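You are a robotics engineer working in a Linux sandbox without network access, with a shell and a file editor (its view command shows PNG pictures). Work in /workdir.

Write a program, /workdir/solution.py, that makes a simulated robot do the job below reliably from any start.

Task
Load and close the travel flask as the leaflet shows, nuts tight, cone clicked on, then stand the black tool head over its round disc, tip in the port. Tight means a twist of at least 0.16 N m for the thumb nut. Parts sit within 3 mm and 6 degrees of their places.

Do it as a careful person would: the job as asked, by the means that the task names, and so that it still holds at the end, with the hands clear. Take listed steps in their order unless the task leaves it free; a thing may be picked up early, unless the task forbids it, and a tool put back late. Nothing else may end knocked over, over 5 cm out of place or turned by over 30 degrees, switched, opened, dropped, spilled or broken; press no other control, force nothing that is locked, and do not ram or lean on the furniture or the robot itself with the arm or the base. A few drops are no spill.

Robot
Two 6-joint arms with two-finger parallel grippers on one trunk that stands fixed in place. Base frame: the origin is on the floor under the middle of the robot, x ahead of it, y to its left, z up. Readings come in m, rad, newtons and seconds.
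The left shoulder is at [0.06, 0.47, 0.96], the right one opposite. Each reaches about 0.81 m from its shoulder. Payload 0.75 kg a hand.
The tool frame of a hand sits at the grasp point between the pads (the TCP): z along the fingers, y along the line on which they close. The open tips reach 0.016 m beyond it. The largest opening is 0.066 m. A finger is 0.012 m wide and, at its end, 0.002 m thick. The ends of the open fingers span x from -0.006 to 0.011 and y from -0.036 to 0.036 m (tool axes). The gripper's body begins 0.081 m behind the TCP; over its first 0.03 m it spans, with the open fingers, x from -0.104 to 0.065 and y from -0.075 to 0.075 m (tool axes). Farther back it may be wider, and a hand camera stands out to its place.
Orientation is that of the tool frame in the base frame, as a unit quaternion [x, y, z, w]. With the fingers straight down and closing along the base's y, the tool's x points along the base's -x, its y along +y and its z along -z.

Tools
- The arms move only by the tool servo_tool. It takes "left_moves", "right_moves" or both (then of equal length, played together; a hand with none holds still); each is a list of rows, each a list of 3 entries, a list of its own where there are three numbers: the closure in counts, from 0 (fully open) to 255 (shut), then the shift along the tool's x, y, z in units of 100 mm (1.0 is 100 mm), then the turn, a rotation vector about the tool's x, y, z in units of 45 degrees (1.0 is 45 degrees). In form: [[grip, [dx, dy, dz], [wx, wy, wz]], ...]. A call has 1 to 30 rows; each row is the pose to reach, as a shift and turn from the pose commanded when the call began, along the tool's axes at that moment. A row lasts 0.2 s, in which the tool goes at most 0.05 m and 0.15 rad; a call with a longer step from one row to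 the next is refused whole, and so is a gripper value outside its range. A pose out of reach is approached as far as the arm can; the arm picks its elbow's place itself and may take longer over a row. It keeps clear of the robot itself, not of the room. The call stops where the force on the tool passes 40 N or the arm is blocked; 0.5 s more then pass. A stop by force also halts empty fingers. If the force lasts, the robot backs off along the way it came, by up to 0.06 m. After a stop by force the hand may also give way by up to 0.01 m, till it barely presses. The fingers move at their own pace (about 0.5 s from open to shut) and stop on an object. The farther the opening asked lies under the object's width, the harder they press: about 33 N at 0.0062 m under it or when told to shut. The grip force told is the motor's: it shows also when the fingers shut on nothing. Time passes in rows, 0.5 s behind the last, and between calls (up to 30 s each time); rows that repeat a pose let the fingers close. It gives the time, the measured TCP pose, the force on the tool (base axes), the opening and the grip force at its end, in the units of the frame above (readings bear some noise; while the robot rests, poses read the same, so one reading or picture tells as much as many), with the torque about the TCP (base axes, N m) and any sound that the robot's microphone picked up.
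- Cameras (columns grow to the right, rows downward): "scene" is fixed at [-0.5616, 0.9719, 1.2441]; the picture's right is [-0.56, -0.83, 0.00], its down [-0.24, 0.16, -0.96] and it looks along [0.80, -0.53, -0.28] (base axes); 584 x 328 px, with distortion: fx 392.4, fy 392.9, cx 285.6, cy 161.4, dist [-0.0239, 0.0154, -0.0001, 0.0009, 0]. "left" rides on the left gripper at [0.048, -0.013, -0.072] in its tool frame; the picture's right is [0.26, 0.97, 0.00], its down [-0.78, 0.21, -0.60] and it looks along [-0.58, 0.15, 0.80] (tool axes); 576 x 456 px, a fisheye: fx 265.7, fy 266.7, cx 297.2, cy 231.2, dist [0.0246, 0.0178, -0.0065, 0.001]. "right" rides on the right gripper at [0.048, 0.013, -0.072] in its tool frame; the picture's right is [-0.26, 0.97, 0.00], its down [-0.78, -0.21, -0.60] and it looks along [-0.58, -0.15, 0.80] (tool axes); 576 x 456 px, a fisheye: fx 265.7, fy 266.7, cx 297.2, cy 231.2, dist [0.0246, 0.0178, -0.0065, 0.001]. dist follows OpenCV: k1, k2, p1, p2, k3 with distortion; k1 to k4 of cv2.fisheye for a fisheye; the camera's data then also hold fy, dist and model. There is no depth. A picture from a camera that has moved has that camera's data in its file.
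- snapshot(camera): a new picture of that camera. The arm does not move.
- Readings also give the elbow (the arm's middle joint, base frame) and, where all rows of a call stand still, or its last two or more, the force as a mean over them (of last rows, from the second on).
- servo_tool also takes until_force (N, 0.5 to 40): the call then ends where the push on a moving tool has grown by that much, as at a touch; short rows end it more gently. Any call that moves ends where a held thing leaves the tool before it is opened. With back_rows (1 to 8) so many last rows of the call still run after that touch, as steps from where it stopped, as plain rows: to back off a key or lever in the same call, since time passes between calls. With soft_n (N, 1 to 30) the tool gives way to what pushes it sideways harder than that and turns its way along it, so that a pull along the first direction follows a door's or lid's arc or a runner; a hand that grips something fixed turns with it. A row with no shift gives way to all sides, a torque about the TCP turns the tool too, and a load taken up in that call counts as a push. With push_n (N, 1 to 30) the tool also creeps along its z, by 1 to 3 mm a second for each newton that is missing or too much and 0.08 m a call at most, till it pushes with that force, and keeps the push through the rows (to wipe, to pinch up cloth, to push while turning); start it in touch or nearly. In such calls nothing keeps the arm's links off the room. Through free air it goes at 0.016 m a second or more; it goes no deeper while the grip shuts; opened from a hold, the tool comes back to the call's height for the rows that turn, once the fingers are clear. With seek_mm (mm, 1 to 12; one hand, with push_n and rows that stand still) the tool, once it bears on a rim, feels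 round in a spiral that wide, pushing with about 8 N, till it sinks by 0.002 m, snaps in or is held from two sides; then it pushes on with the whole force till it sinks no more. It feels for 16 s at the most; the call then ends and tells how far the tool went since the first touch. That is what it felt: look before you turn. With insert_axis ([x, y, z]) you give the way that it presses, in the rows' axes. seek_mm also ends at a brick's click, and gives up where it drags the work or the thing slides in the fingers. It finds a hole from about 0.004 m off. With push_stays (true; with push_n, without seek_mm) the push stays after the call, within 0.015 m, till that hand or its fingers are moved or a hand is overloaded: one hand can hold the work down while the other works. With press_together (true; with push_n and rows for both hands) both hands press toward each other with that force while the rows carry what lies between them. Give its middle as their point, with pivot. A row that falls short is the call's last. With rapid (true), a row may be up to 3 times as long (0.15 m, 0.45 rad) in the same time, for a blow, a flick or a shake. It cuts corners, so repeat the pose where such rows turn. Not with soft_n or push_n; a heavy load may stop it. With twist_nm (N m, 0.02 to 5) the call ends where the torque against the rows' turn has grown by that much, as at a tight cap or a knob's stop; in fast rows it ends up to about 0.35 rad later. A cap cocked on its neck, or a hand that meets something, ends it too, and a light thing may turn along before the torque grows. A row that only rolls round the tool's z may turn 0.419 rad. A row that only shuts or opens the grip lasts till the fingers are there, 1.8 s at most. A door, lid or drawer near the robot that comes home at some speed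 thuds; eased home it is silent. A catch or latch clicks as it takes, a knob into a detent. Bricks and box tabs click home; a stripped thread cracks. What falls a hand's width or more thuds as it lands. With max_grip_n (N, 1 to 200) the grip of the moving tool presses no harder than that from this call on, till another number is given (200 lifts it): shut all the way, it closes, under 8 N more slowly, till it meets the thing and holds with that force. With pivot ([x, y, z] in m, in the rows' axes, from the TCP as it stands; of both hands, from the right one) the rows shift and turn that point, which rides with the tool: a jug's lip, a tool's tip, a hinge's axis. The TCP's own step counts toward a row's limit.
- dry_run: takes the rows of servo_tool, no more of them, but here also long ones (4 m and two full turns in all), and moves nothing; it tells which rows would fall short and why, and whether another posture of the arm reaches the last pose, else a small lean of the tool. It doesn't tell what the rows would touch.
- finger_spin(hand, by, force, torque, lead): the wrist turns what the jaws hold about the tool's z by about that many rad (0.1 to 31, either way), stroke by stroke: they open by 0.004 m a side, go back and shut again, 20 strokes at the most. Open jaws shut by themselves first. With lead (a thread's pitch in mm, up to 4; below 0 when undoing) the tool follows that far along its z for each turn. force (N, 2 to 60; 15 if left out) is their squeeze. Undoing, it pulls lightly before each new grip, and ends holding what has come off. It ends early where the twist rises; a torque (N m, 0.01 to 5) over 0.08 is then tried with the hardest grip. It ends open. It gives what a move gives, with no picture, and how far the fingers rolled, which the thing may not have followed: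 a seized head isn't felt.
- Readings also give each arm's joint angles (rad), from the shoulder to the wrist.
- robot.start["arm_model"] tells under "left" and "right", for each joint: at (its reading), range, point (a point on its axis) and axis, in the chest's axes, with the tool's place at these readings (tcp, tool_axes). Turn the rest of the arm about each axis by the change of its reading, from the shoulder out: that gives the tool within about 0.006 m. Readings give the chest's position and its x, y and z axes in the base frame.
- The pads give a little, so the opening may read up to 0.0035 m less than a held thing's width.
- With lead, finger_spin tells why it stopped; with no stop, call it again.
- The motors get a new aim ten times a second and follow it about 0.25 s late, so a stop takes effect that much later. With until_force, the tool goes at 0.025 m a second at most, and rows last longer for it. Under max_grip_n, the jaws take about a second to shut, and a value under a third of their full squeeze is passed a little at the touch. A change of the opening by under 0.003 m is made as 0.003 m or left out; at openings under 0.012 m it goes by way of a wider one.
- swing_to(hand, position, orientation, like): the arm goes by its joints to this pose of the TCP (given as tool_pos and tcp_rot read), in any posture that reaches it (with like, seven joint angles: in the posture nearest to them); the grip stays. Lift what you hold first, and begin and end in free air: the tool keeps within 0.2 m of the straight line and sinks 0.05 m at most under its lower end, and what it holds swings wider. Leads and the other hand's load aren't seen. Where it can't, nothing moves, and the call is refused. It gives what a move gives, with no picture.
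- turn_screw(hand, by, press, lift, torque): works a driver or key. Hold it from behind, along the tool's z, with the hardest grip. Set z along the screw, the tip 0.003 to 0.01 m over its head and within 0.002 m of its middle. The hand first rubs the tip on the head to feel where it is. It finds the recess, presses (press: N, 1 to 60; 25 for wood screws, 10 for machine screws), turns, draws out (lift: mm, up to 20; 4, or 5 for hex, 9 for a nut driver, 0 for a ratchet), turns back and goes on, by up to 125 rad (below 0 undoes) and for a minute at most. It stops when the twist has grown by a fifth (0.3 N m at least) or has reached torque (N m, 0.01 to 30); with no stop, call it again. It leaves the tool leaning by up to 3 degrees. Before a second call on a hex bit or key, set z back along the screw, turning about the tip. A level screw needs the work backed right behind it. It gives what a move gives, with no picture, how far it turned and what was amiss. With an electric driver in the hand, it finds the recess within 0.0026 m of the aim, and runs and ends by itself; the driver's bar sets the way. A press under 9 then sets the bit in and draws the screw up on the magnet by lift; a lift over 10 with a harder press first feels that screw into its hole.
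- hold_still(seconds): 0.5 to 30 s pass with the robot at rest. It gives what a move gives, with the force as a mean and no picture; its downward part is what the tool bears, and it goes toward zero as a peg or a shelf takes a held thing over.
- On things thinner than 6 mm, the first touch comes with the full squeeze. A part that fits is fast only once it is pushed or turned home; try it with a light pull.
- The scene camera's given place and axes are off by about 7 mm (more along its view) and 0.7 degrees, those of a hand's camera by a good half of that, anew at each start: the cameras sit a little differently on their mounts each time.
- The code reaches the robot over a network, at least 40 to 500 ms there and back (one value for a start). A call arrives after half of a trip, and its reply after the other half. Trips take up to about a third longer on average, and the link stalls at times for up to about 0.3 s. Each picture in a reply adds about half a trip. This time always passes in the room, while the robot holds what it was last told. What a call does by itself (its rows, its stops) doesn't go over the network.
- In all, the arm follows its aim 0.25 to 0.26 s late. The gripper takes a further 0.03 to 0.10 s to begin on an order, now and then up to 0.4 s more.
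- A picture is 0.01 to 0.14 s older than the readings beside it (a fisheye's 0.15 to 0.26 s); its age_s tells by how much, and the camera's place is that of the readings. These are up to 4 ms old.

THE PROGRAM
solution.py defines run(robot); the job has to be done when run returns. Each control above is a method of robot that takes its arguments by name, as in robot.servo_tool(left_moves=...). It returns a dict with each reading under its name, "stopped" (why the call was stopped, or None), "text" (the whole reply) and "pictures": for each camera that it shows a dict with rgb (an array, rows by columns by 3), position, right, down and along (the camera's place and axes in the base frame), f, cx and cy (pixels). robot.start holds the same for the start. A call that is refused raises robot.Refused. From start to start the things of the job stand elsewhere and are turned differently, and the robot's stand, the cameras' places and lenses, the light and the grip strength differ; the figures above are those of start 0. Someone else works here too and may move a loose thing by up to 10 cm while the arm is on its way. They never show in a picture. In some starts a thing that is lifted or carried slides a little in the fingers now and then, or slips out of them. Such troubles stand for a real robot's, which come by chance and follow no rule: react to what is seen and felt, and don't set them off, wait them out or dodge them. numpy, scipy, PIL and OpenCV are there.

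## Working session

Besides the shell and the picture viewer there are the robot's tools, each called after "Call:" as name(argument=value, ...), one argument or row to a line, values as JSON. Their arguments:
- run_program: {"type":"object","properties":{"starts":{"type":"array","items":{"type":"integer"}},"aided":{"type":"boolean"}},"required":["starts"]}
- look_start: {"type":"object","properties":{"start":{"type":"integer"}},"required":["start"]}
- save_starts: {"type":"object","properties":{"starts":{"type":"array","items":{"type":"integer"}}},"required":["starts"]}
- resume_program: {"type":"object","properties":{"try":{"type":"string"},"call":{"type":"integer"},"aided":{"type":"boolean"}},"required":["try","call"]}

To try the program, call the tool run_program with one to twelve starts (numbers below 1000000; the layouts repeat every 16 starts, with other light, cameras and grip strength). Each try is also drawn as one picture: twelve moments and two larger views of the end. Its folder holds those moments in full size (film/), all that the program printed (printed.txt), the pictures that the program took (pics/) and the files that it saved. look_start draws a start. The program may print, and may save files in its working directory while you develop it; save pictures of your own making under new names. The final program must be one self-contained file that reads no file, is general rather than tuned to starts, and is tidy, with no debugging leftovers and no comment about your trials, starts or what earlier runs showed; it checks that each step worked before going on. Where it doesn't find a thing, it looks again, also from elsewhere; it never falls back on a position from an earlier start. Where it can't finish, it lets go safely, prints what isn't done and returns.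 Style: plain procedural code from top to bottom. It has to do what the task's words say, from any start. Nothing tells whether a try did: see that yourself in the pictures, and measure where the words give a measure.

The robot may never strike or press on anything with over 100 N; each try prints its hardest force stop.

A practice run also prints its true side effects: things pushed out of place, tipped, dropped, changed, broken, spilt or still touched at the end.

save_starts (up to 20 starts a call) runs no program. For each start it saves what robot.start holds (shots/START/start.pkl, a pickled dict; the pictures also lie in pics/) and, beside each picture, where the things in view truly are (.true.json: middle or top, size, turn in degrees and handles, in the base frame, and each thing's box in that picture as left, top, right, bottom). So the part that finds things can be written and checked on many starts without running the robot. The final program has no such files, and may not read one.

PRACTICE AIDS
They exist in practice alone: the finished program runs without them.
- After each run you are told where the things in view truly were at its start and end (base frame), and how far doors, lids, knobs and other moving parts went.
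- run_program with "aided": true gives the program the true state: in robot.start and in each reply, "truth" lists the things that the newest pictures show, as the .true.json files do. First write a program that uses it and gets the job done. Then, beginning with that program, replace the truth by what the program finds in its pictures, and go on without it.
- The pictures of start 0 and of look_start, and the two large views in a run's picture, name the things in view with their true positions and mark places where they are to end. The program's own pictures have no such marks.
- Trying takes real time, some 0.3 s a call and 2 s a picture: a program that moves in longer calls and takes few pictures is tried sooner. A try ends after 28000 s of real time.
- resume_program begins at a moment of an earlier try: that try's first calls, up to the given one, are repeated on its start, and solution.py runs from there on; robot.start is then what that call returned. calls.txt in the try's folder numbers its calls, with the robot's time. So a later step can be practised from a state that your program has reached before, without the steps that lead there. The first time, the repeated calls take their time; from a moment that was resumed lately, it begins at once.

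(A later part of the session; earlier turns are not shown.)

Call:
run_program(
  starts=[50,64,65,67,69,70,71,73,75,77,78,79],
  aided=true,
)

```text
start 50: the program ran to its end; ended at 2092 s after 798 calls; force stops 0; side effects: none; picture: runs/029_start50/film.png
truly, at the start (base frame, m): orange mini puck middle [0.515, -0.26, 0.83], turned -90.0 degrees; purple mini puck middle [0.582, -0.218, 0.83], turned 81.0 degrees; teal mini puck middle [0.406, -0.282, 0.83], turned 167.0 degrees; small ring lid middle [0.515, 0.305, 0.814], turned -90.0 degrees; small round disc middle [0.56, -0.105, 0.818], turned -90.0 degrees; tool head middle [0.705, -0.104, 0.825], turned 147.0 degrees; thumb nut middle [0.413, -0.157, 0.815], turned -52.0 degrees; thumb nut middle [0.467, -0.197, 0.815], turned -90.0 degrees; port cone middle [0.447, -0.075, 0.821], turned -90.0 degrees; flask leaflet middle [0.532, 0.642, 0.933], turned -94.0 degrees; table top drawer middle [0.536, 0.575, 0.646], slid to 0.0 (shut 0.0, open 0.34); hex key middle [0.7, 0.805, 0.802], turned -10.0 degrees; travel flask middle [0.515, 0.08, 0.864], turned -90.0 degrees
truly, at the end (base frame, m): small ring lid middle [0.509, 0.073, 0.902], turned -96.0 degrees; small round disc middle [0.509, 0.072, 0.912], turned -111.0 degrees; tool head middle [0.51, 0.069, 0.985], turned 94.0 degrees; thumb nut middle [0.499, -0.01, 0.915], turned 151.0 degrees; thumb nut middle [0.517, 0.155, 0.915], turned -113.0 degrees; port cone middle [0.509, 0.072, 0.924], turned -51.0 degrees; flask leaflet middle [0.532, 0.642, 0.933], turned -94.0 degrees; right shutter lamp middle [0.649, -0.476, 0.885], turned -90.0 degrees; cream cable tag middle [0.468, -0.654, 0.834], turned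 to -0.0 degrees (shut -70.0, open 70.0); yellow cable tag middle [0.481, -0.648, 0.825], turned to 0.0 degrees (shut -70.0, open 70.0); x-ray lamp middle [0.663, -0.4, 0.885], turned -90.0 degrees; small spot lamp middle [0.698, -0.616, 0.943], turned -90.0 degrees
truly, parts that move: table top drawer slides from 0 (shut) to 340 (open) mm: 0 at the start, 0 to 0 on the way, 0 at the end; left mirror knob turns from -150 (shut) to 150 (open) degrees: 0 at the start, 0 to 0 on the way, 0 at the end; scan button slides from 0 (shut) to 3 (open) mm: -0 at the start, -0 to -0 on the way, -0 at the end; right shutter button slides from 0 (shut) to 3 (open) mm: -0 at the start, -0 to -0 on the way, -0 at the end; yellow cable tag turns from -70 (shut) to 70 (open) degrees: 0 at the start, 0 to 0 on the way, 0 at the end; cream cable tag turns from -70 (shut) to 70 (open) degrees: -0 at the start, -0 to -0 on the way, -0 at the end; left shutter button slides from 0 (shut) to 3 (open) mm: -0 at the start, -0 to -0 on the way, -0 at the end; x-ray start button slides from 0 (shut) to 3 (open) mm: -0 at the start, -0 to -0 on the way, -0 at the end
ALL DONE

start 64: the program ran to its end; ended at 1577 s after 698 calls; force stops 0; side effects: none; picture: runs/029_start64/film.png
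truly, at the start (base frame, m): orange mini puck middle [0.44, -0.128, 0.83], turned -180.0 degrees; purple mini puck middle [0.51, -0.209, 0.828], turned 44.0 degrees; teal mini puck middle [0.337, -0.16, 0.83], turned -90.0 degrees; small ring lid middle [0.415, 0.405, 0.814], turned -90.0 degrees; small round disc middle [0.46, -0.005, 0.818], turned -90.0 degrees; tool head middle [0.605, -0.004, 0.825], turned 147.0 degrees; thumb nut middle [0.292, -0.094, 0.812], turned 88.0 degrees; thumb nut middle [0.498, -0.115, 0.815], turned -50.0 degrees; port cone middle [0.347, 0.025, 0.821], turned -90.0 degrees; travel flask middle [0.415, 0.18, 0.864], turned -90.0 degrees; flask board middle [0.415, 0.155, 0.808], turned -90.0 degrees; left shutter lamp middle [0.602, -0.223, 0.885], turned -90.0 degrees; x-ray lamp middle [0.564, -0.3, 0.885], turned -90.0 degrees; right shutter lamp middle [0.549, -0.376, 0.885], turned -90.0 degrees; left mirror knob middle [0.69, -0.237, 1.039], turned to 0.0 degrees (shut -150.0, open 150.0)
truly, at the end (base frame, m): small ring lid middle [0.396, 0.178, 0.902], turned -104.0 degrees; small round disc middle [0.395, 0.177, 0.912], turned 35.0 degrees; tool head middle [0.396, 0.172, 0.985], turned 100.0 degrees; thumb nut middle [0.376, 0.098, 0.915], turned -136.0 degrees; thumb nut middle [0.416, 0.259, 0.915], turned -80.0 degrees; port cone middle [0.395, 0.177, 0.924], turned -75.0 degrees; right shutter lamp middle [0.549, -0.376, 0.885], turned -90.0 degrees; small spot lamp middle [0.598, -0.515, 0.943], turned -90.0 degrees; yellow cable tag middle [0.381, -0.548, 0.825], turned to 0.0 degrees (shut -70.0, open 70.0); x-ray lamp middle [0.564, -0.3, 0.885], turned -90.0 degrees; right mirror knob middle [0.695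, -0.453, 1.033], turned to 40.0 degrees (shut -150.0, open 150.0); flask leaflet middle [0.434, 0.759, 0.933], turned -91.0 degrees; travel flask middle [0.396, 0.179, 0.864], turned -104.0 degrees; red sample pin middle [0.61, 0.419, 0.831], turned -90.0 degrees; left shutter lamp middle [0.602, -0.223, 0.885], turned -90.0 degrees; red sample puck middle [0.61, 0.44, 0.812], turned -90.0 degrees
truly, parts that move: left mirror knob turns from -150 (shut) to 150 (open) degrees: 0 at the start, 0 to 0 on the way, 0 at the end; cream cable tag turns from -70 (shut) to 70 (open) degrees: -0 at the start, -0 to -0 on the way, -0 at the end; yellow cable tag turns from -70 (shut) to 70 (open) degrees: 0 at the start, 0 to 0 on the way, 0 at the end; scan button slides from 0 (shut) to 3 (open) mm: -0 at the start, -0 to -0 on the way, -0 at the end; right shutter button slides from 0 (shut) to 3 (open) mm: -0 at the start, -0 to -0 on the way, -0 at the end; left shutter button slides from 0 (shut) to 3 (open) mm: -0 at the start, -0 to -0 on the way, -0 at the end; x-ray off button slides from 0 (shut) to 3 (open) mm: -0 at the start, -0 to -0 on the way, -0 at the end; table top drawer slides from 0 (shut) to 340 (open) mm: 0 at the start, 0 to 0 on the way, 0 at the end
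ALL DONE

start 65: the program ran to its end; ended at 1433 s after 622 calls; force stops 0; side effects: none; picture: runs/029_start65/film.png
truly, at the start (base frame, m): orange mini puck middle [0.411, -0.291, 0.83], turned 126.0 degrees; purple mini puck middle [0.299, -0.312, 0.827], turned -100.0 degrees; teal mini puck middle [0.298, -0.202, 0.829], turned 102.0 degrees; small ring lid middle [0.415, 0.305, 0.814], turned -90.0 degrees; small round disc middle [0.46, -0.105, 0.818], turned -90.0 degrees; tool head middle [0.605, -0.104, 0.825], turned 147.0 degrees; thumb nut middle [0.31, -0.133, 0.815], turned 150.0 degrees; thumb nut middle [0.4, -0.214, 0.815], turned 115.0 degrees; port cone middle [0.347, -0.075, 0.821], turned -90.0 degrees; travel flask middle [0.415, 0.08, 0.864], turned -90.0 degrees; x-ray lamp middle [0.564, -0.4, 0.885], turned -90.0 degrees; right shutter lamp middle [0.549, -0.476, 0.885], turned -90.0 degrees; flask board middle [0.415, 0.055, 0.808], turned -90.0 degrees; left shutter lamp middle [0.602, -0.323, 0.885], turned -90.0 degrees; left mirror knob middle [0.69, -0.337, 1.039], turned to 0.0 degrees (shut -150.0, open 150.0); small spot lamp middle [0.598, -0.615, 0.943], turned -90.0 degrees
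truly, at the end (base frame, m): orange mini puck middle [0.451, 0.08, 0.866], turned -55.0 degrees; small ring lid middle [0.415, 0.081, 0.902], turned 90.0 degrees; small round disc middle [0.414, 0.08, 0.912], turned 164.0 degrees; tool head middle [0.418, 0.078, 0.985], turned 168.0 degrees; thumb nut middle [0.414, -0.003, 0.915], turned -149.0 degrees; thumb nut middle [0.416, 0.163, 0.915], turned 147.0 degrees; port cone middle [0.414, 0.08, 0.924], turned -31.0 degrees; right shutter lamp middle [0.549, -0.476, 0.885], turned -90.0 degrees; x-ray lamp middle [0.564, -0.4, 0.885], turned -90.0 degrees; flask leaflet middle [0.425, 0.663, 0.933], turned -91.0 degrees; small spot lamp middle [0.598, -0.615, 0.943], turned -90.0 degrees; cream cable tag middle [0.368, -0.654, 0.834], turned to -0.0 degrees (shut -70.0, open 70.0); yellow cable tag middle [0.381, -0.648, 0.825], turned to 0.0 degrees (shut -70.0, open 70.0); right mirror knob middle [0.695, -0.553, 1.033], turned to 40.0 degrees (shut -150.0, open 150.0); left shutter lamp middle [0.602, -0.323, 0.885], turned -90.0 degrees; left mirror knob middle [0.69, -0.337, 1.039], turned to 0.0 degrees (shut -150.0, open 150.0)
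truly, parts that move: left mirror knob turns from -150 (shut) to 150 (open) degrees: 0 at the start, 0 to 0 on the way, 0 at the end; cream cable tag turns from -70 (shut) to 70 (open) degrees: -0 at the start, -0 to -0 on the way, -0 at the end; yellow cable tag turns from -70 (shut) to 70 (open) degrees: 0 at the start, 0 to 0 on the way, 0 at the end; x-ray off button slides from 0 (shut) to 3 (open) mm: -0 at the start, -0 to -0 on the way, -0 at the end; right mirror knob turns from -150 (shut) to 150 (open) degrees: 40 at the start, 40 to 40 on the way, 40 at the end; scan button slides from 0 (shut) to 3 (open) mm: -0 at the start, -0 to -0 on the way, -0 at the end; right shutter button slides from 0 (shut) to 3 (open) mm: -0 at the start, -0 to -0 on the way, -0 at the end; voltage dial turns from 0 (shut) to 270 (open) degrees: 270 at the start, 270 to 270 on the way, 270 at the end
ALL DONE

start 67: the program ran to its end; ended at 1269 s after 596 calls; force stops 0; side effects: none; picture: runs/029_start67/film.png
truly, at the start (base frame, m): orange mini puck middle [0.415, -0.16, 0.83], turned -90.0 degrees; purple mini puck middle [0.537, -0.18, 0.828], turned -33.0 degrees; teal mini puck middle [0.337, -0.16, 0.83], turned -90.0 degrees; small ring lid middle [0.415, 0.405, 0.814], turned -90.0 degrees; small round disc middle [0.46, -0.005, 0.818], turned -90.0 degrees; tool head middle [0.605, -0.004, 0.825], turned 147.0 degrees; thumb nut middle [0.295, -0.057, 0.81], turned -112.0 degrees; thumb nut middle [0.412, -0.105, 0.815], turned 0.0 degrees; port cone middle [0.313, 0.034, 0.821], turned -95.0 degrees; travel flask middle [0.415, 0.18, 0.864], turned -90.0 degrees; x-ray lamp middle [0.564, -0.3, 0.885], turned -90.0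 degrees; flask board middle [0.415, 0.155, 0.808], turned -90.0 degrees; left shutter lamp middle [0.602, -0.223, 0.885], turned -90.0 degrees; right shutter lamp middle [0.549, -0.376, 0.885], turned -90.0 degrees; left mirror knob middle [0.69, -0.238, 1.039], turned to 0.0 degrees (shut -150.0, open 150.0); small spot lamp middle [0.598, -0.516, 0.943], turned -90.0 degrees
truly, at the end (base frame, m): small ring lid middle [0.413, 0.181, 0.902], turned -90.0 degrees; small round disc middle [0.413, 0.181, 0.912], turned 46.0 degrees; tool head middle [0.414, 0.186, 0.985], turned -103.0 degrees; thumb nut middle [0.413, 0.098, 0.915], turned -151.0 degrees; thumb nut middle [0.413, 0.264, 0.915], turned -117.0 degrees; port cone middle [0.413, 0.181, 0.924], turned -66.0 degrees; cream cable tag middle [0.368, -0.554, 0.834], turned to -0.0 degrees (shut -70.0, open 70.0); right shutter lamp middle [0.549, -0.376, 0.885], turned -90.0 degrees; small spot lamp middle [0.598, -0.516, 0.943], turned -90.0 degrees; yellow cable tag middle [0.381, -0.548, 0.825], turned to 0.0 degrees (shut -70.0, open 70.0); x-ray lamp middle [0.564, -0.3, 0.885], turned -90.0 degrees; right mirror knob middle [0.695, -0.454, 1.033], turned to 40.0 degrees (shut -150.0, open 150.0); flask leaflet middle [0.392, 0.744, 0.933], turned -90.0 degrees; travel flask middle [0.413, 0.181, 0.864], turned -90.0 degrees; left shutter lamp middle [0.602, -0.223, 0.885], turned -90.0 degrees; red sample puck middle [0.61, 0.44, 0.812], turned -90.0 degrees
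truly, parts that move: left mirror knob turns from -150 (shut) to 150 (open) degrees: 0 at the start, 0 to 0 on the way, 0 at the end; cream cable tag turns from -70 (shut) to 70 (open) degrees: -0 at the start, -0 to -0 on the way, -0 at the end; yellow cable tag turns from -70 (shut) to 70 (open) degrees: 0 at the start, 0 to 0 on the way, 0 at the end; right mirror knob turns from -150 (shut) to 150 (open) degrees: 40 at the start, 40 to 40 on the way, 40 at the end; scan button slides from 0 (shut) to 3 (open) mm: -0 at the start, -0 to -0 on the way, -0 at the end; right shutter button slides from 0 (shut) to 3 (open) mm: -0 at the start, -0 to -0 on the way, -0 at the end; left shutter button slides from 0 (shut) to 3 (open) mm: -0 at the start, -0 to -0 on the way, -0 at the end; x-ray start button slides from 0 (shut) to 3 (open) mm: -0 at the start, -0 to -0 on the way, -0 at the end
ALL DONE

start 69: the program ran to its end; ended at 1620 s after 735 calls; force stops 0; side effects: none; picture: runs/029_start69/film.png
truly, at the start (base frame, m): orange mini puck middle [0.365, -0.208, 0.829], turned 101.0 degrees; purple mini puck middle [0.481, -0.173, 0.83], turned -99.0 degrees; teal mini puck middle [0.296, -0.095, 0.828], turned -172.0 degrees; small ring lid middle [0.415, 0.405, 0.814], turned -90.0 degrees; small round disc middle [0.46, -0.005, 0.818], turned -90.0 degrees; tool head middle [0.605, -0.004, 0.825], turned 147.0 degrees; thumb nut middle [0.285, -0.034, 0.812], turned 92.0 degrees; thumb nut middle [0.414, -0.091, 0.815], turned -124.0 degrees; port cone middle [0.347, 0.025, 0.821], turned -90.0 degrees; travel flask middle [0.415, 0.18, 0.864], turned -90.0 degrees; flask board middle [0.415, 0.155, 0.808], turned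 -90.0 degrees; x-ray lamp middle [0.564, -0.3, 0.885], turned -90.0 degrees; left shutter lamp middle [0.602, -0.223, 0.885], turned -90.0 degrees; right shutter lamp middle [0.549, -0.376, 0.885], turned -90.0 degrees; left mirror knob middle [0.69, -0.237, 1.039], turned to 0.0 degrees (shut -150.0, open 150.0)
truly, at the end (base frame, m): small ring lid middle [0.393, 0.177, 0.902], turned -103.0 degrees; small round disc middle [0.393, 0.178, 0.912], turned 17.0 degrees; tool head middle [0.396, 0.182, 0.985], turned -130.0 degrees; thumb nut middle [0.375, 0.096, 0.915], turned 100.0 degrees; thumb nut middle [0.411, 0.258, 0.915], turned 131.0 degrees; port cone middle [0.393, 0.178, 0.924], turned -88.0 degrees; cream cable tag middle [0.368, -0.554, 0.834], turned to -0.0 degrees (shut -70.0, open 70.0); right shutter lamp middle [0.549, -0.376, 0.885], turned -90.0 degrees; small spot lamp middle [0.598, -0.515, 0.943], turned -90.0 degrees; yellow cable tag middle [0.381, -0.548, 0.825], turned to 0.0 degrees (shut -70.0, open 70.0); x-ray lamp middle [0.564, -0.3, 0.885], turned -90.0 degrees; right mirror knob middle [0.695, -0.453, 1.033], turned to 40.0 degrees (shut -150.0, open 150.0); flask leaflet middle [0.428, 0.761, 0.933], turned -87.0 degrees; travel flask middle [0.393, 0.177, 0.864], turned -102.0 degrees; left shutter lamp middle [0.602, -0.223, 0.885], turned -90.0 degrees
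truly, parts that move: left mirror knob turns from -150 (shut) to 150 (open) degrees: 0 at the start, 0 to 0 on the way, 0 at the end; cream cable tag turns from -70 (shut) to 70 (open) degrees: -0 at the start, -0 to -0 on the way, -0 at the end; yellow cable tag turns from -70 (shut) to 70 (open) degrees: 0 at the start, 0 to 0 on the way, 0 at the end; right mirror knob turns from -150 (shut) to 150 (open) degrees: 40 at the start, 40 to 40 on the way, 40 at the end; scan button slides from 0 (shut) to 3 (open) mm: -0 at the start, -0 to -0 on the way, -0 at the end; right shutter button slides from 0 (shut) to 3 (open) mm: -0 at the start, -0 to -0 on the way, -0 at the end; left shutter button slides from 0 (shut) to 3 (open) mm: -0 at the start, -0 to -0 on the way, -0 at the end; x-ray off button slides from 0 (shut) to 3 (open) mm: -0 at the start, -0 to -0 on the way, -0 at the end
ALL DONE

start 70: the program ran to its end; ended at 1151 s after 557 calls; force stops 0; side effects: none; picture: runs/029_start70/film.png
truly, at the start (base frame, m): orange mini puck middle [0.415, -0.16, 0.83], turned -90.0 degrees; purple mini puck middle [0.486, -0.209, 0.828], turned 68.0 degrees; teal mini puck middle [0.307, -0.12, 0.83], turned 178.0 degrees; small ring lid middle [0.415, 0.405, 0.814], turned -90.0 degrees; small round disc middle [0.484, 0.006, 0.818], turned -173.0 degrees; tool head middle [0.605, -0.004, 0.825], turned 147.0 degrees; thumb nut middle [0.379, -0.052, 0.815], turned 90.0 degrees; thumb nut middle [0.489, -0.133, 0.815], turned 151.0 degrees; port cone middle [0.306, 0.022, 0.821], turned 179.0 degrees; travel flask middle [0.415, 0.18, 0.864], turned -90.0 degrees; flask board middle [0.415, 0.155, 0.808], turned -90.0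 degrees; x-ray lamp middle [0.564, -0.3, 0.885], turned -90.0 degrees; left shutter lamp middle [0.602, -0.223, 0.885], turned -90.0 degrees; right shutter lamp middle [0.549, -0.376, 0.885], turned -90.0 degrees; left mirror knob middle [0.69, -0.237, 1.039], turned to 0.0 degrees (shut -150.0, open 150.0)
truly, at the end (base frame, m): small ring lid middle [0.412, 0.181, 0.902], turned -91.0 degrees; small round disc middle [0.413, 0.181, 0.912], turned -174.0 degrees; tool head middle [0.412, 0.186, 0.985], turned -77.0 degrees; thumb nut middle [0.411, 0.098, 0.915], turned 6.0 degrees; thumb nut middle [0.414, 0.264, 0.915], turned -132.0 degrees; port cone middle [0.413, 0.181, 0.924], turned -62.0 degrees; cream cable tag middle [0.368, -0.554, 0.834], turned to -0.0 degrees (shut -70.0, open 70.0); right shutter lamp middle [0.549, -0.376, 0.885], turned -90.0 degrees; small spot lamp middle [0.598, -0.515, 0.943], turned -90.0 degrees; yellow cable tag middle [0.381, -0.548, 0.825], turned to 0.0 degrees (shut -70.0, open 70.0); x-ray lamp middle [0.564, -0.3, 0.885], turned -90.0 degrees; right mirror knob middle [0.695, -0.453, 1.033], turned to 40.0 degrees (shut -150.0, open 150.0); flask leaflet middle [0.422, 0.748, 0.933], turned -90.0 degrees; travel flask middle [0.413, 0.181, 0.864], turned -91.0 degrees; left shutter lamp middle [0.602, -0.223, 0.885], turned -90.0 degrees; red sample puck middle [0.61, 0.44, 0.812], turned -90.0 degrees
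truly, parts that move: left mirror knob turns from -150 (shut) to 150 (open) degrees: 0 at the start, 0 to 0 on the way, 0 at the end; cream cable tag turns from -70 (shut) to 70 (open) degrees: -0 at the start, -0 to -0 on the way, -0 at the end; yellow cable tag turns from -70 (shut) to 70 (open) degrees: 0 at the start, 0 to 0 on the way, 0 at the end; x-ray off button slides from 0 (shut) to 3 (open) mm: -0 at the start, -0 to -0 on the way, -0 at the end; right shutter button slides from 0 (shut) to 3 (open) mm: -0 at the start, -0 to -0 on the way, -0 at the end; scan button slides from 0 (shut) to 3 (open) mm: -0 at the start, -0 to -0 on the way, -0 at the end; voltage dial turns from 0 (shut) to 270 (open) degrees: 270 at the start, 270 to 270 on the way, 270 at the end; left shutter button slides from 0 (shut) to 3 (open) mm: -0 at the start, -0 to -0 on the way, -0 at the end
ALL DONE

start 71: the program ran to its end; ended at 1613 s after 647 calls; force stops 0; side effects: none; picture: runs/029_start71/film.png
truly, at the start (base frame, m): orange mini puck middle [0.483, -0.315, 0.827], turned 117.0 degrees; purple mini puck middle [0.564, -0.264, 0.83], turned -180.0 degrees; teal mini puck middle [0.367, -0.267, 0.83], turned 30.0 degrees; small ring lid middle [0.465, 0.305, 0.814], turned -90.0 degrees; small round disc middle [0.517, -0.134, 0.818], turned -160.0 degrees; tool head middle [0.655, -0.104, 0.825], turned 147.0 degrees; thumb nut middle [0.393, -0.145, 0.815], turned -90.0 degrees; thumb nut middle [0.372, -0.194, 0.815], turned 52.0 degrees; port cone middle [0.397, -0.075, 0.821], turned -90.0 degrees; x-ray lamp middle [0.614, -0.4, 0.885], turned -90.0 degrees; travel flask middle [0.465, 0.08, 0.864], turned -90.0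 degrees; right shutter lamp middle [0.599, -0.476, 0.885], turned -90.0 degrees; left shutter lamp middle [0.652, -0.323, 0.885], turned -90.0 degrees; flask board middle [0.465, 0.055, 0.808], turned -90.0 degrees; left mirror knob middle [0.74, -0.337, 1.039], turned to 0.0 degrees (shut -150.0, open 150.0); small spot lamp middle [0.648, -0.615, 0.943], turned -90.0 degrees
truly, at the end (base frame, m): small ring lid middle [0.462, 0.074, 0.902], turned 85.0 degrees; small round disc middle [0.462, 0.074, 0.912], turned 121.0 degrees; tool head middle [0.461, 0.07, 0.985], turned 64.0 degrees; thumb nut middle [0.456, -0.009, 0.915], turned 39.0 degrees; thumb nut middle [0.469, 0.157, 0.915], turned 16.0 degrees; port cone middle [0.462, 0.074, 0.924], turned -49.0 degrees; flask leaflet middle [0.46, 0.653, 0.933], turned -91.0 degrees; right shutter lamp middle [0.599, -0.476, 0.885], turned -90.0 degrees; x-ray lamp middle [0.614, -0.4, 0.885], turned -90.0 degrees; cream cable tag middle [0.418, -0.654, 0.834], turned to -0.0 degrees (shut -70.0, open 70.0); yellow cable tag middle [0.431, -0.648, 0.825], turned to 0.0 degrees (shut -70.0, open 70.0); small spot lamp middle [0.648, -0.615, 0.943], turned -90.0 degrees; left shutter lamp middle [0.652, -0.323, 0.885], turned -90.0 degrees; right mirror knob middle [0.745, -0.553, 1.033], turned to 40.0 degrees (shut -150.0, open 150.0); left mirror knob middle [0.74, -0.337, 1.039], turned to 0.0 degrees (shut -150.0, open 150.0)
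truly, parts that move: left mirror knob turns from -150 (shut) to 150 (open) degrees: 0 at the start, 0 to 0 on the way, 0 at the end; cream cable tag turns from -70 (shut) to 70 (open) degrees: -0 at the start, -0 to -0 on the way, -0 at the end; yellow cable tag turns from -70 (shut) to 70 (open) degrees: 0 at the start, 0 to 0 on the way, 0 at the end; x-ray off button slides from 0 (shut) to 3 (open) mm: -0 at the start, -0 to -0 on the way, -0 at the end; x-ray start button slides from 0 (shut) to 3 (open) mm: -0 at the start, -0 to -0 on the way, -0 at the end; scan button slides from 0 (shut) to 3 (open) mm: -0 at the start, -0 to -0 on the way, -0 at the end; right shutter button slides from 0 (shut) to 3 (open) mm: -0 at the start, -0 to -0 on the way, -0 at the end; left shutter button slides from 0 (shut) to 3 (open) mm: -0 at the start, -0 to -0 on the way, -0 at the end
ALL DONE

start 73: the program ran to its end; ended at 1258 s after 594 calls; force stops 0; side effects: none; picture: runs/029_start73/film.png
truly, at the start (base frame, m): orange mini puck middle [0.401, -0.186, 0.83], turned 35.0 degrees; purple mini puck middle [0.493, -0.16, 0.83], turned -90.0 degrees; teal mini puck middle [0.325, -0.169, 0.83], turned -178.0 degrees; small ring lid middle [0.415, 0.405, 0.814], turned -90.0 degrees; small round disc middle [0.46, -0.005, 0.818], turned -90.0 degrees; tool head middle [0.605, -0.004, 0.825], turned 147.0 degrees; thumb nut middle [0.443, -0.088, 0.815], turned -157.0 degrees; thumb nut middle [0.376, -0.052, 0.815], turned -19.0 degrees; port cone middle [0.314, 0.025, 0.821], turned 150.0 degrees; travel flask middle [0.415, 0.18, 0.864], turned -90.0 degrees; flask board middle [0.415, 0.155, 0.808], turned -90.0 degrees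; x-ray lamp middle [0.564, -0.3, 0.885], turned -90.0 degrees; left shutter lamp middle [0.602, -0.223, 0.885], turned -90.0 degrees; right shutter lamp middle [0.549, -0.376, 0.885], turned -90.0 degrees; left mirror knob middle [0.69, -0.237, 1.039], turned to 0.0 degrees (shut -150.0, open 150.0)
truly, at the end (base frame, m): small ring lid middle [0.413, 0.181, 0.902], turned -91.0 degrees; small round disc middle [0.413, 0.181, 0.912], turned 45.0 degrees; tool head middle [0.414, 0.186, 0.985], turned -90.0 degrees; thumb nut middle [0.414, 0.263, 0.915], turned -65.0 degrees; thumb nut middle [0.412, 0.097, 0.915], turned -71.0 degrees; port cone middle [0.413, 0.181, 0.924], turned 134.0 degrees; cream cable tag middle [0.368, -0.554, 0.834], turned to -0.0 degrees (shut -70.0, open 70.0); right shutter lamp middle [0.549, -0.376, 0.885], turned -90.0 degrees; small spot lamp middle [0.598, -0.515, 0.943], turned -90.0 degrees; yellow cable tag middle [0.381, -0.548, 0.825], turned to 0.0 degrees (shut -70.0, open 70.0); x-ray lamp middle [0.564, -0.3, 0.885], turned -90.0 degrees; right mirror knob middle [0.695, -0.453, 1.033], turned to 40.0 degrees (shut -150.0, open 150.0); flask leaflet middle [0.431, 0.774, 0.933], turned -89.0 degrees; travel flask middle [0.413, 0.18, 0.864], turned -91.0 degrees; left mirror knob middle [0.69, -0.237, 1.039], turned to 0.0 degrees (shut -150.0, open 150.0); left shutter lamp middle [0.602, -0.223, 0.885], turned -90.0 degrees
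truly, parts that move: left mirror knob turns from -150 (shut) to 150 (open) degrees: 0 at the start, 0 to 0 on the way, 0 at the end; cream cable tag turns from -70 (shut) to 70 (open) degrees: -0 at the start, -0 to -0 on the way, -0 at the end; yellow cable tag turns from -70 (shut) to 70 (open) degrees: 0 at the start, 0 to 0 on the way, 0 at the end; right mirror knob turns from -150 (shut) to 150 (open) degrees: 40 at the start, 40 to 40 on the way, 40 at the end; scan button slides from 0 (shut) to 3 (open) mm: -0 at the start, -0 to -0 on the way, -0 at the end; right shutter button slides from 0 (shut) to 3 (open) mm: -0 at the start, -0 to -0 on the way, -0 at the end; left shutter button slides from 0 (shut) to 3 (open) mm: -0 at the start, -0 to -0 on the way, -0 at the end; voltage dial turns from 0 (shut) to 270 (open) degrees: 270 at the start, 270 to 270 on the way, 270 at the end
ALL DONE

start 75: the program ran to its end; ended at 1326 s after 621 calls; force stops 0; side effects: none; picture: runs/029_start75/film.png
truly, at the start (base frame, m): orange mini puck middle [0.415, -0.16, 0.83], turned -90.0 degrees; purple mini puck middle [0.509, -0.14, 0.83], turned -163.0 degrees; teal mini puck middle [0.309, -0.176, 0.83], turned -117.0 degrees; small ring lid middle [0.415, 0.405, 0.814], turned -90.0 degrees; small round disc middle [0.46, -0.005, 0.818], turned -90.0 degrees; tool head middle [0.605, -0.004, 0.825], turned 147.0 degrees; thumb nut middle [0.445, -0.094, 0.815], turned -4.0 degrees; thumb nut middle [0.323, -0.09, 0.815], turned 5.0 degrees; port cone middle [0.319, 0.033, 0.821], turned -12.0 degrees; travel flask middle [0.415, 0.18, 0.864], turned -90.0 degrees; flask board middle [0.415, 0.155, 0.808], turned -90.0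 degrees; x-ray lamp middle [0.564, -0.3, 0.885], turned -90.0 degrees; left shutter lamp middle [0.602, -0.223, 0.885], turned -90.0 degrees; right shutter lamp middle [0.549, -0.376, 0.885], turned -90.0 degrees; left mirror knob middle [0.69, -0.238, 1.039], turned to 0.0 degrees (shut -150.0, open 150.0)
truly, at the end (base frame, m): small ring lid middle [0.415, 0.181, 0.902], turned -91.0 degrees; small round disc middle [0.415, 0.182, 0.912], turned 60.0 degrees; tool head middle [0.419, 0.182, 0.985], turned 179.0 degrees; thumb nut middle [0.415, 0.263, 0.915], turned -7.0 degrees; port cone middle [0.415, 0.182, 0.924], turned -11.0 degrees; right shutter lamp middle [0.549, -0.376, 0.885], turned -90.0 degrees; cream cable tag middle [0.368, -0.554, 0.834], turned to -0.0 degrees (shut -70.0, open 70.0); small spot lamp middle [0.598, -0.516, 0.943], turned -90.0 degrees; yellow cable tag middle [0.381, -0.548, 0.825], turned to 0.0 degrees (shut -70.0, open 70.0); x-ray lamp middle [0.564, -0.3, 0.885], turned -90.0 degrees; right mirror knob middle [0.695, -0.454, 1.033], turned to 40.0 degrees (shut -150.0, open 150.0); flask leaflet middle [0.438, 0.772, 0.933], turned -86.0 degrees; travel flask middle [0.415, 0.18, 0.864], turned -90.0 degrees; left mirror knob middle [0.69, -0.238, 1.039], turned to 0.0 degrees (shut -150.0, open 150.0); left shutter lamp middle [0.602, -0.223, 0.885], turned -90.0 degrees
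truly, parts that move: left mirror knob turns from -150 (shut) to 150 (open) degrees: 0 at the start, 0 to 0 on the way, 0 at the end; cream cable tag turns from -70 (shut) to 70 (open) degrees: -0 at the start, -0 to -0 on the way, -0 at the end; yellow cable tag turns from -70 (shut) to 70 (open) degrees: 0 at the start, 0 to 0 on the way, 0 at the end; right mirror knob turns from -150 (shut) to 150 (open) degrees: 40 at the start, 40 to 40 on the way, 40 at the end; scan button slides from 0 (shut) to 3 (open) mm: -0 at the start, -0 to -0 on the way, -0 at the end; right shutter button slides from 0 (shut) to 3 (open) mm: -0 at the start, -0 to -0 on the way, -0 at the end; left shutter button slides from 0 (shut) to 3 (open) mm: -0 at the start, -0 to -0 on the way, -0 at the end; voltage dial turns from 0 (shut) to 270 (open) degrees: 270 at the start, 270 to 270 on the way, 270 at the end
ALL DONE

start 77: the program ran to its end; ended at 950 s after 450 calls; force stops 0; side effects: none; picture: runs/029_start77/film.png
truly, at the start (base frame, m): orange mini puck middle [0.415, -0.16, 0.83], turned -90.0 degrees; purple mini puck middle [0.51, -0.189, 0.83], turned -58.0 degrees; teal mini puck middle [0.322, -0.196, 0.83], turned 172.0 degrees; small ring lid middle [0.415, 0.405, 0.814], turned -90.0 degrees; small round disc middle [0.468, -0.03, 0.818], turned 12.0 degrees; tool head middle [0.605, -0.004, 0.825], turned 147.0 degrees; thumb nut middle [0.295, -0.083, 0.809], turned -108.0 degrees; thumb nut middle [0.355, -0.115, 0.815], turned -17.0 degrees; port cone middle [0.339, 0.013, 0.821], turned 92.0 degrees; travel flask middle [0.415, 0.18, 0.864], turned -90.0 degrees; flask board middle [0.415, 0.155, 0.808], turned -90.0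 degrees; x-ray lamp middle [0.564, -0.3, 0.885], turned -90.0 degrees; left shutter lamp middle [0.602, -0.223, 0.885], turned -90.0 degrees; right shutter lamp middle [0.549, -0.376, 0.885], turned -90.0 degrees; left mirror knob middle [0.69, -0.237, 1.039], turned to 0.0 degrees (shut -150.0, open 150.0)
truly, at the end (base frame, m): teal mini puck middle [0.397, 0.149, 0.866], turned 81.0 degrees; small ring lid middle [0.415, 0.18, 0.902], turned -90.0 degrees; small round disc middle [0.468, -0.03, 0.818], turned 12.0 degrees; tool head middle [0.605, -0.004, 0.825], turned 147.0 degrees; thumb nut middle [0.295, -0.083, 0.809], turned -108.0 degrees; thumb nut middle [0.381, 0.057, 0.815], turned -168.0 degrees; port cone middle [0.339, 0.013, 0.821], turned 92.0 degrees; right shutter lamp middle [0.549, -0.376, 0.885], turned -90.0 degrees; small spot lamp middle [0.598, -0.515, 0.943], turned -90.0 degrees; x-ray lamp middle [0.564, -0.3, 0.885], turned -90.0 degrees; right mirror knob middle [0.695, -0.453, 1.033], turned to 40.0 degrees (shut -150.0, open 150.0); flask leaflet middle [0.424, 0.77, 0.933], turned -93.0 degrees; travel flask middle [0.415, 0.18, 0.864], turned -90.0 degrees; left shutter lamp middle [0.602, -0.223, 0.885], turned -90.0 degrees; red sample puck middle [0.61, 0.44, 0.812], turned -90.0 degrees
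truly, parts that move: left mirror knob turns from -150 (shut) to 150 (open) degrees: 0 at the start, 0 to 0 on the way, 0 at the end; cream cable tag turns from -70 (shut) to 70 (open) degrees: -0 at the start, -0 to -0 on the way, -0 at the end; yellow cable tag turns from -70 (shut) to 70 (open) degrees: 0 at the start, 0 to 0 on the way, 0 at the end; right mirror knob turns from -150 (shut) to 150 (open) degrees: 40 at the start, 40 to 40 on the way, 40 at the end; scan button slides from 0 (shut) to 3 (open) mm: -0 at the start, -0 to -0 on the way, -0 at the end; right shutter button slides from 0 (shut) to 3 (open) mm: -0 at the start, -0 to -0 on the way, -0 at the end; left shutter button slides from 0 (shut) to 3 (open) mm: -0 at the start, -0 to -0 on the way, -0 at the end
Stopped: the first nut could not be gripped. Not done: tighten the first nut, tighten the second nut, lay the disc in, click the cone on, stand the tool head in the port.

start 78: the program ran to its end; ended at 1442 s after 611 calls; force stops 0; side effects: none; picture: runs/029_start78/film.png
truly, at the start (base frame, m): orange mini puck middle [0.465, -0.16, 0.83], turned -90.0 degrees; purple mini puck middle [0.55, -0.196, 0.83], turned -4.0 degrees; teal mini puck middle [0.376, -0.209, 0.828], turned 26.0 degrees; small ring lid middle [0.465, 0.405, 0.814], turned -90.0 degrees; small round disc middle [0.513, -0.048, 0.818], turned 7.0 degrees; tool head middle [0.655, -0.004, 0.825], turned 147.0 degrees; thumb nut middle [0.346, -0.034, 0.811], turned 60.0 degrees; thumb nut middle [0.417, -0.067, 0.815], turned 22.0 degrees; port cone middle [0.397, 0.025, 0.821], turned -90.0 degrees; travel flask middle [0.465, 0.18, 0.864], turned -90.0 degrees; flask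 board middle [0.465, 0.155, 0.808], turned -90.0 degrees; x-ray lamp middle [0.614, -0.3, 0.885], turned -90.0 degrees; right shutter lamp middle [0.599, -0.376, 0.885], turned -90.0 degrees; left shutter lamp middle [0.652, -0.223, 0.885], turned -90.0 degrees; left mirror knob middle [0.74, -0.237, 1.039], turned to 0.0 degrees (shut -150.0, open 150.0); cream cable tag middle [0.418, -0.554, 0.834], turned to -0.0 degrees (shut -70.0, open 70.0)
truly, at the end (base frame, m): small ring lid middle [0.459, 0.182, 0.902], turned -93.0 degrees; small round disc middle [0.458, 0.182, 0.912], turned -115.0 degrees; tool head middle [0.455, 0.178, 0.985], turned 48.0 degrees; thumb nut middle [0.455, 0.098, 0.915], turned -111.0 degrees; thumb nut middle [0.463, 0.264, 0.915], turned -130.0 degrees; port cone middle [0.458, 0.182, 0.924], turned -62.0 degrees; right shutter lamp middle [0.599, -0.376, 0.885], turned -90.0 degrees; small spot lamp middle [0.648, -0.515, 0.943], turned -90.0 degrees; x-ray lamp middle [0.614, -0.3, 0.885], turned -90.0 degrees; flask leaflet middle [0.464, 0.758, 0.933], turned -85.0 degrees; right mirror knob middle [0.745, -0.453, 1.033], turned to 40.0 degrees (shut -150.0, open 150.0); travel flask middle [0.459, 0.181, 0.864], turned -93.0 degrees
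truly, parts that move: left mirror knob turns from -150 (shut) to 150 (open) degrees: 0 at the start, 0 to 0 on the way, 0 at the end; cream cable tag turns from -70 (shut) to 70 (open) degrees: -0 at the start, -0 to -0 on the way, -0 at the end; yellow cable tag turns from -70 (shut) to 70 (open) degrees: 0 at the start, 0 to 0 on the way, 0 at the end; right mirror knob turns from -150 (shut) to 150 (open) degrees: 40 at the start, 40 to 40 on the way, 40 at the end; scan button slides from 0 (shut) to 3 (open) mm: -0 at the start, -0 to -0 on the way, -0 at the end; right shutter button slides from 0 (shut) to 3 (open) mm: -0 at the start, -0 to -0 on the way, -0 at the end; voltage dial turns from 0 (shut) to 270 (open) degrees: 270 at the start, 270 to 270 on the way, 270 at the end; left shutter button slides from 0 (shut) to 3 (open) mm: -0 at the start, -0 to -0 on the way, -0 at the end
ALL DONE

start 79: the program ran to its end; ended at 1626 s after 717 calls; force stops 0; side effects: none; picture: runs/029_start79/film.png
truly, at the start (base frame, m): orange mini puck middle [0.465, -0.16, 0.83], turned -90.0 degrees; purple mini puck middle [0.549, -0.186, 0.83], turned -177.0 degrees; teal mini puck middle [0.371, -0.158, 0.83], turned -36.0 degrees; small ring lid middle [0.472, 0.426, 0.814], turned -87.0 degrees; small round disc middle [0.507, -0.051, 0.818], turned -5.0 degrees; tool head middle [0.655, -0.004, 0.825], turned 147.0 degrees; thumb nut middle [0.393, -0.045, 0.815], turned -90.0 degrees; thumb nut middle [0.417, -0.097, 0.815], turned -90.0 degrees; port cone middle [0.366, 0.023, 0.821], turned 160.0 degrees; travel flask middle [0.465, 0.18, 0.864], turned -90.0 degrees; flask board middle [0.465, 0.155, 0.808], turned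 -90.0 degrees; x-ray lamp middle [0.614, -0.3, 0.885], turned -90.0 degrees; left shutter lamp middle [0.652, -0.223, 0.885], turned -90.0 degrees
truly, at the end (base frame, m): small ring lid middle [0.462, 0.18, 0.902], turned -92.0 degrees; small round disc middle [0.461, 0.181, 0.912], turned 98.0 degrees; tool head middle [0.457, 0.178, 0.985], turned 40.0 degrees; thumb nut middle [0.464, 0.263, 0.915], turned -118.0 degrees; thumb nut middle [0.457, 0.097, 0.915], turned 64.0 degrees; port cone middle [0.461, 0.181, 0.924], turned 157.0 degrees; right shutter lamp middle [0.599, -0.376, 0.885], turned -90.0 degrees; small spot lamp middle [0.648, -0.515, 0.943], turned -90.0 degrees; x-ray lamp middle [0.614, -0.3, 0.885], turned -90.0 degrees; flask leaflet middle [0.48, 0.765, 0.933], turned -86.0 degrees; right mirror knob middle [0.745, -0.453, 1.033], turned to 40.0 degrees (shut -150.0, open 150.0); travel flask middle [0.461, 0.18, 0.864], turned -92.0 degrees
truly, parts that move: cream cable tag turns from -70 (shut) to 70 (open) degrees: -0 at the start, -0 to -0 on the way, -0 at the end; yellow cable tag turns from -70 (shut) to 70 (open) degrees: 0 at the start, 0 to 0 on the way, 0 at the end; x-ray off button slides from 0 (shut) to 3 (open) mm: -0 at the start, -0 to -0 on the way, -0 at the end; x-ray start button slides from 0 (shut) to 3 (open) mm: -0 at the start, -0 to -0 on the way, -0 at the end; right mirror knob turns from -150 (shut) to 150 (open) degrees: 40 at the start, 40 to 40 on the way, 40 at the end; left mirror knob turns from -150 (shut) to 150 (open) degrees: 0 at the start, 0 to 0 on the way, 0 at the end; scan button slides from 0 (shut) to 3 (open) mm: -0 at the start, -0 to -0 on the way, -0 at the end; right shutter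 button slides from 0 (shut) to 3 (open) mm: -0 at the start, -0 to -0 on the way, -0 at the end
ALL DONE
```

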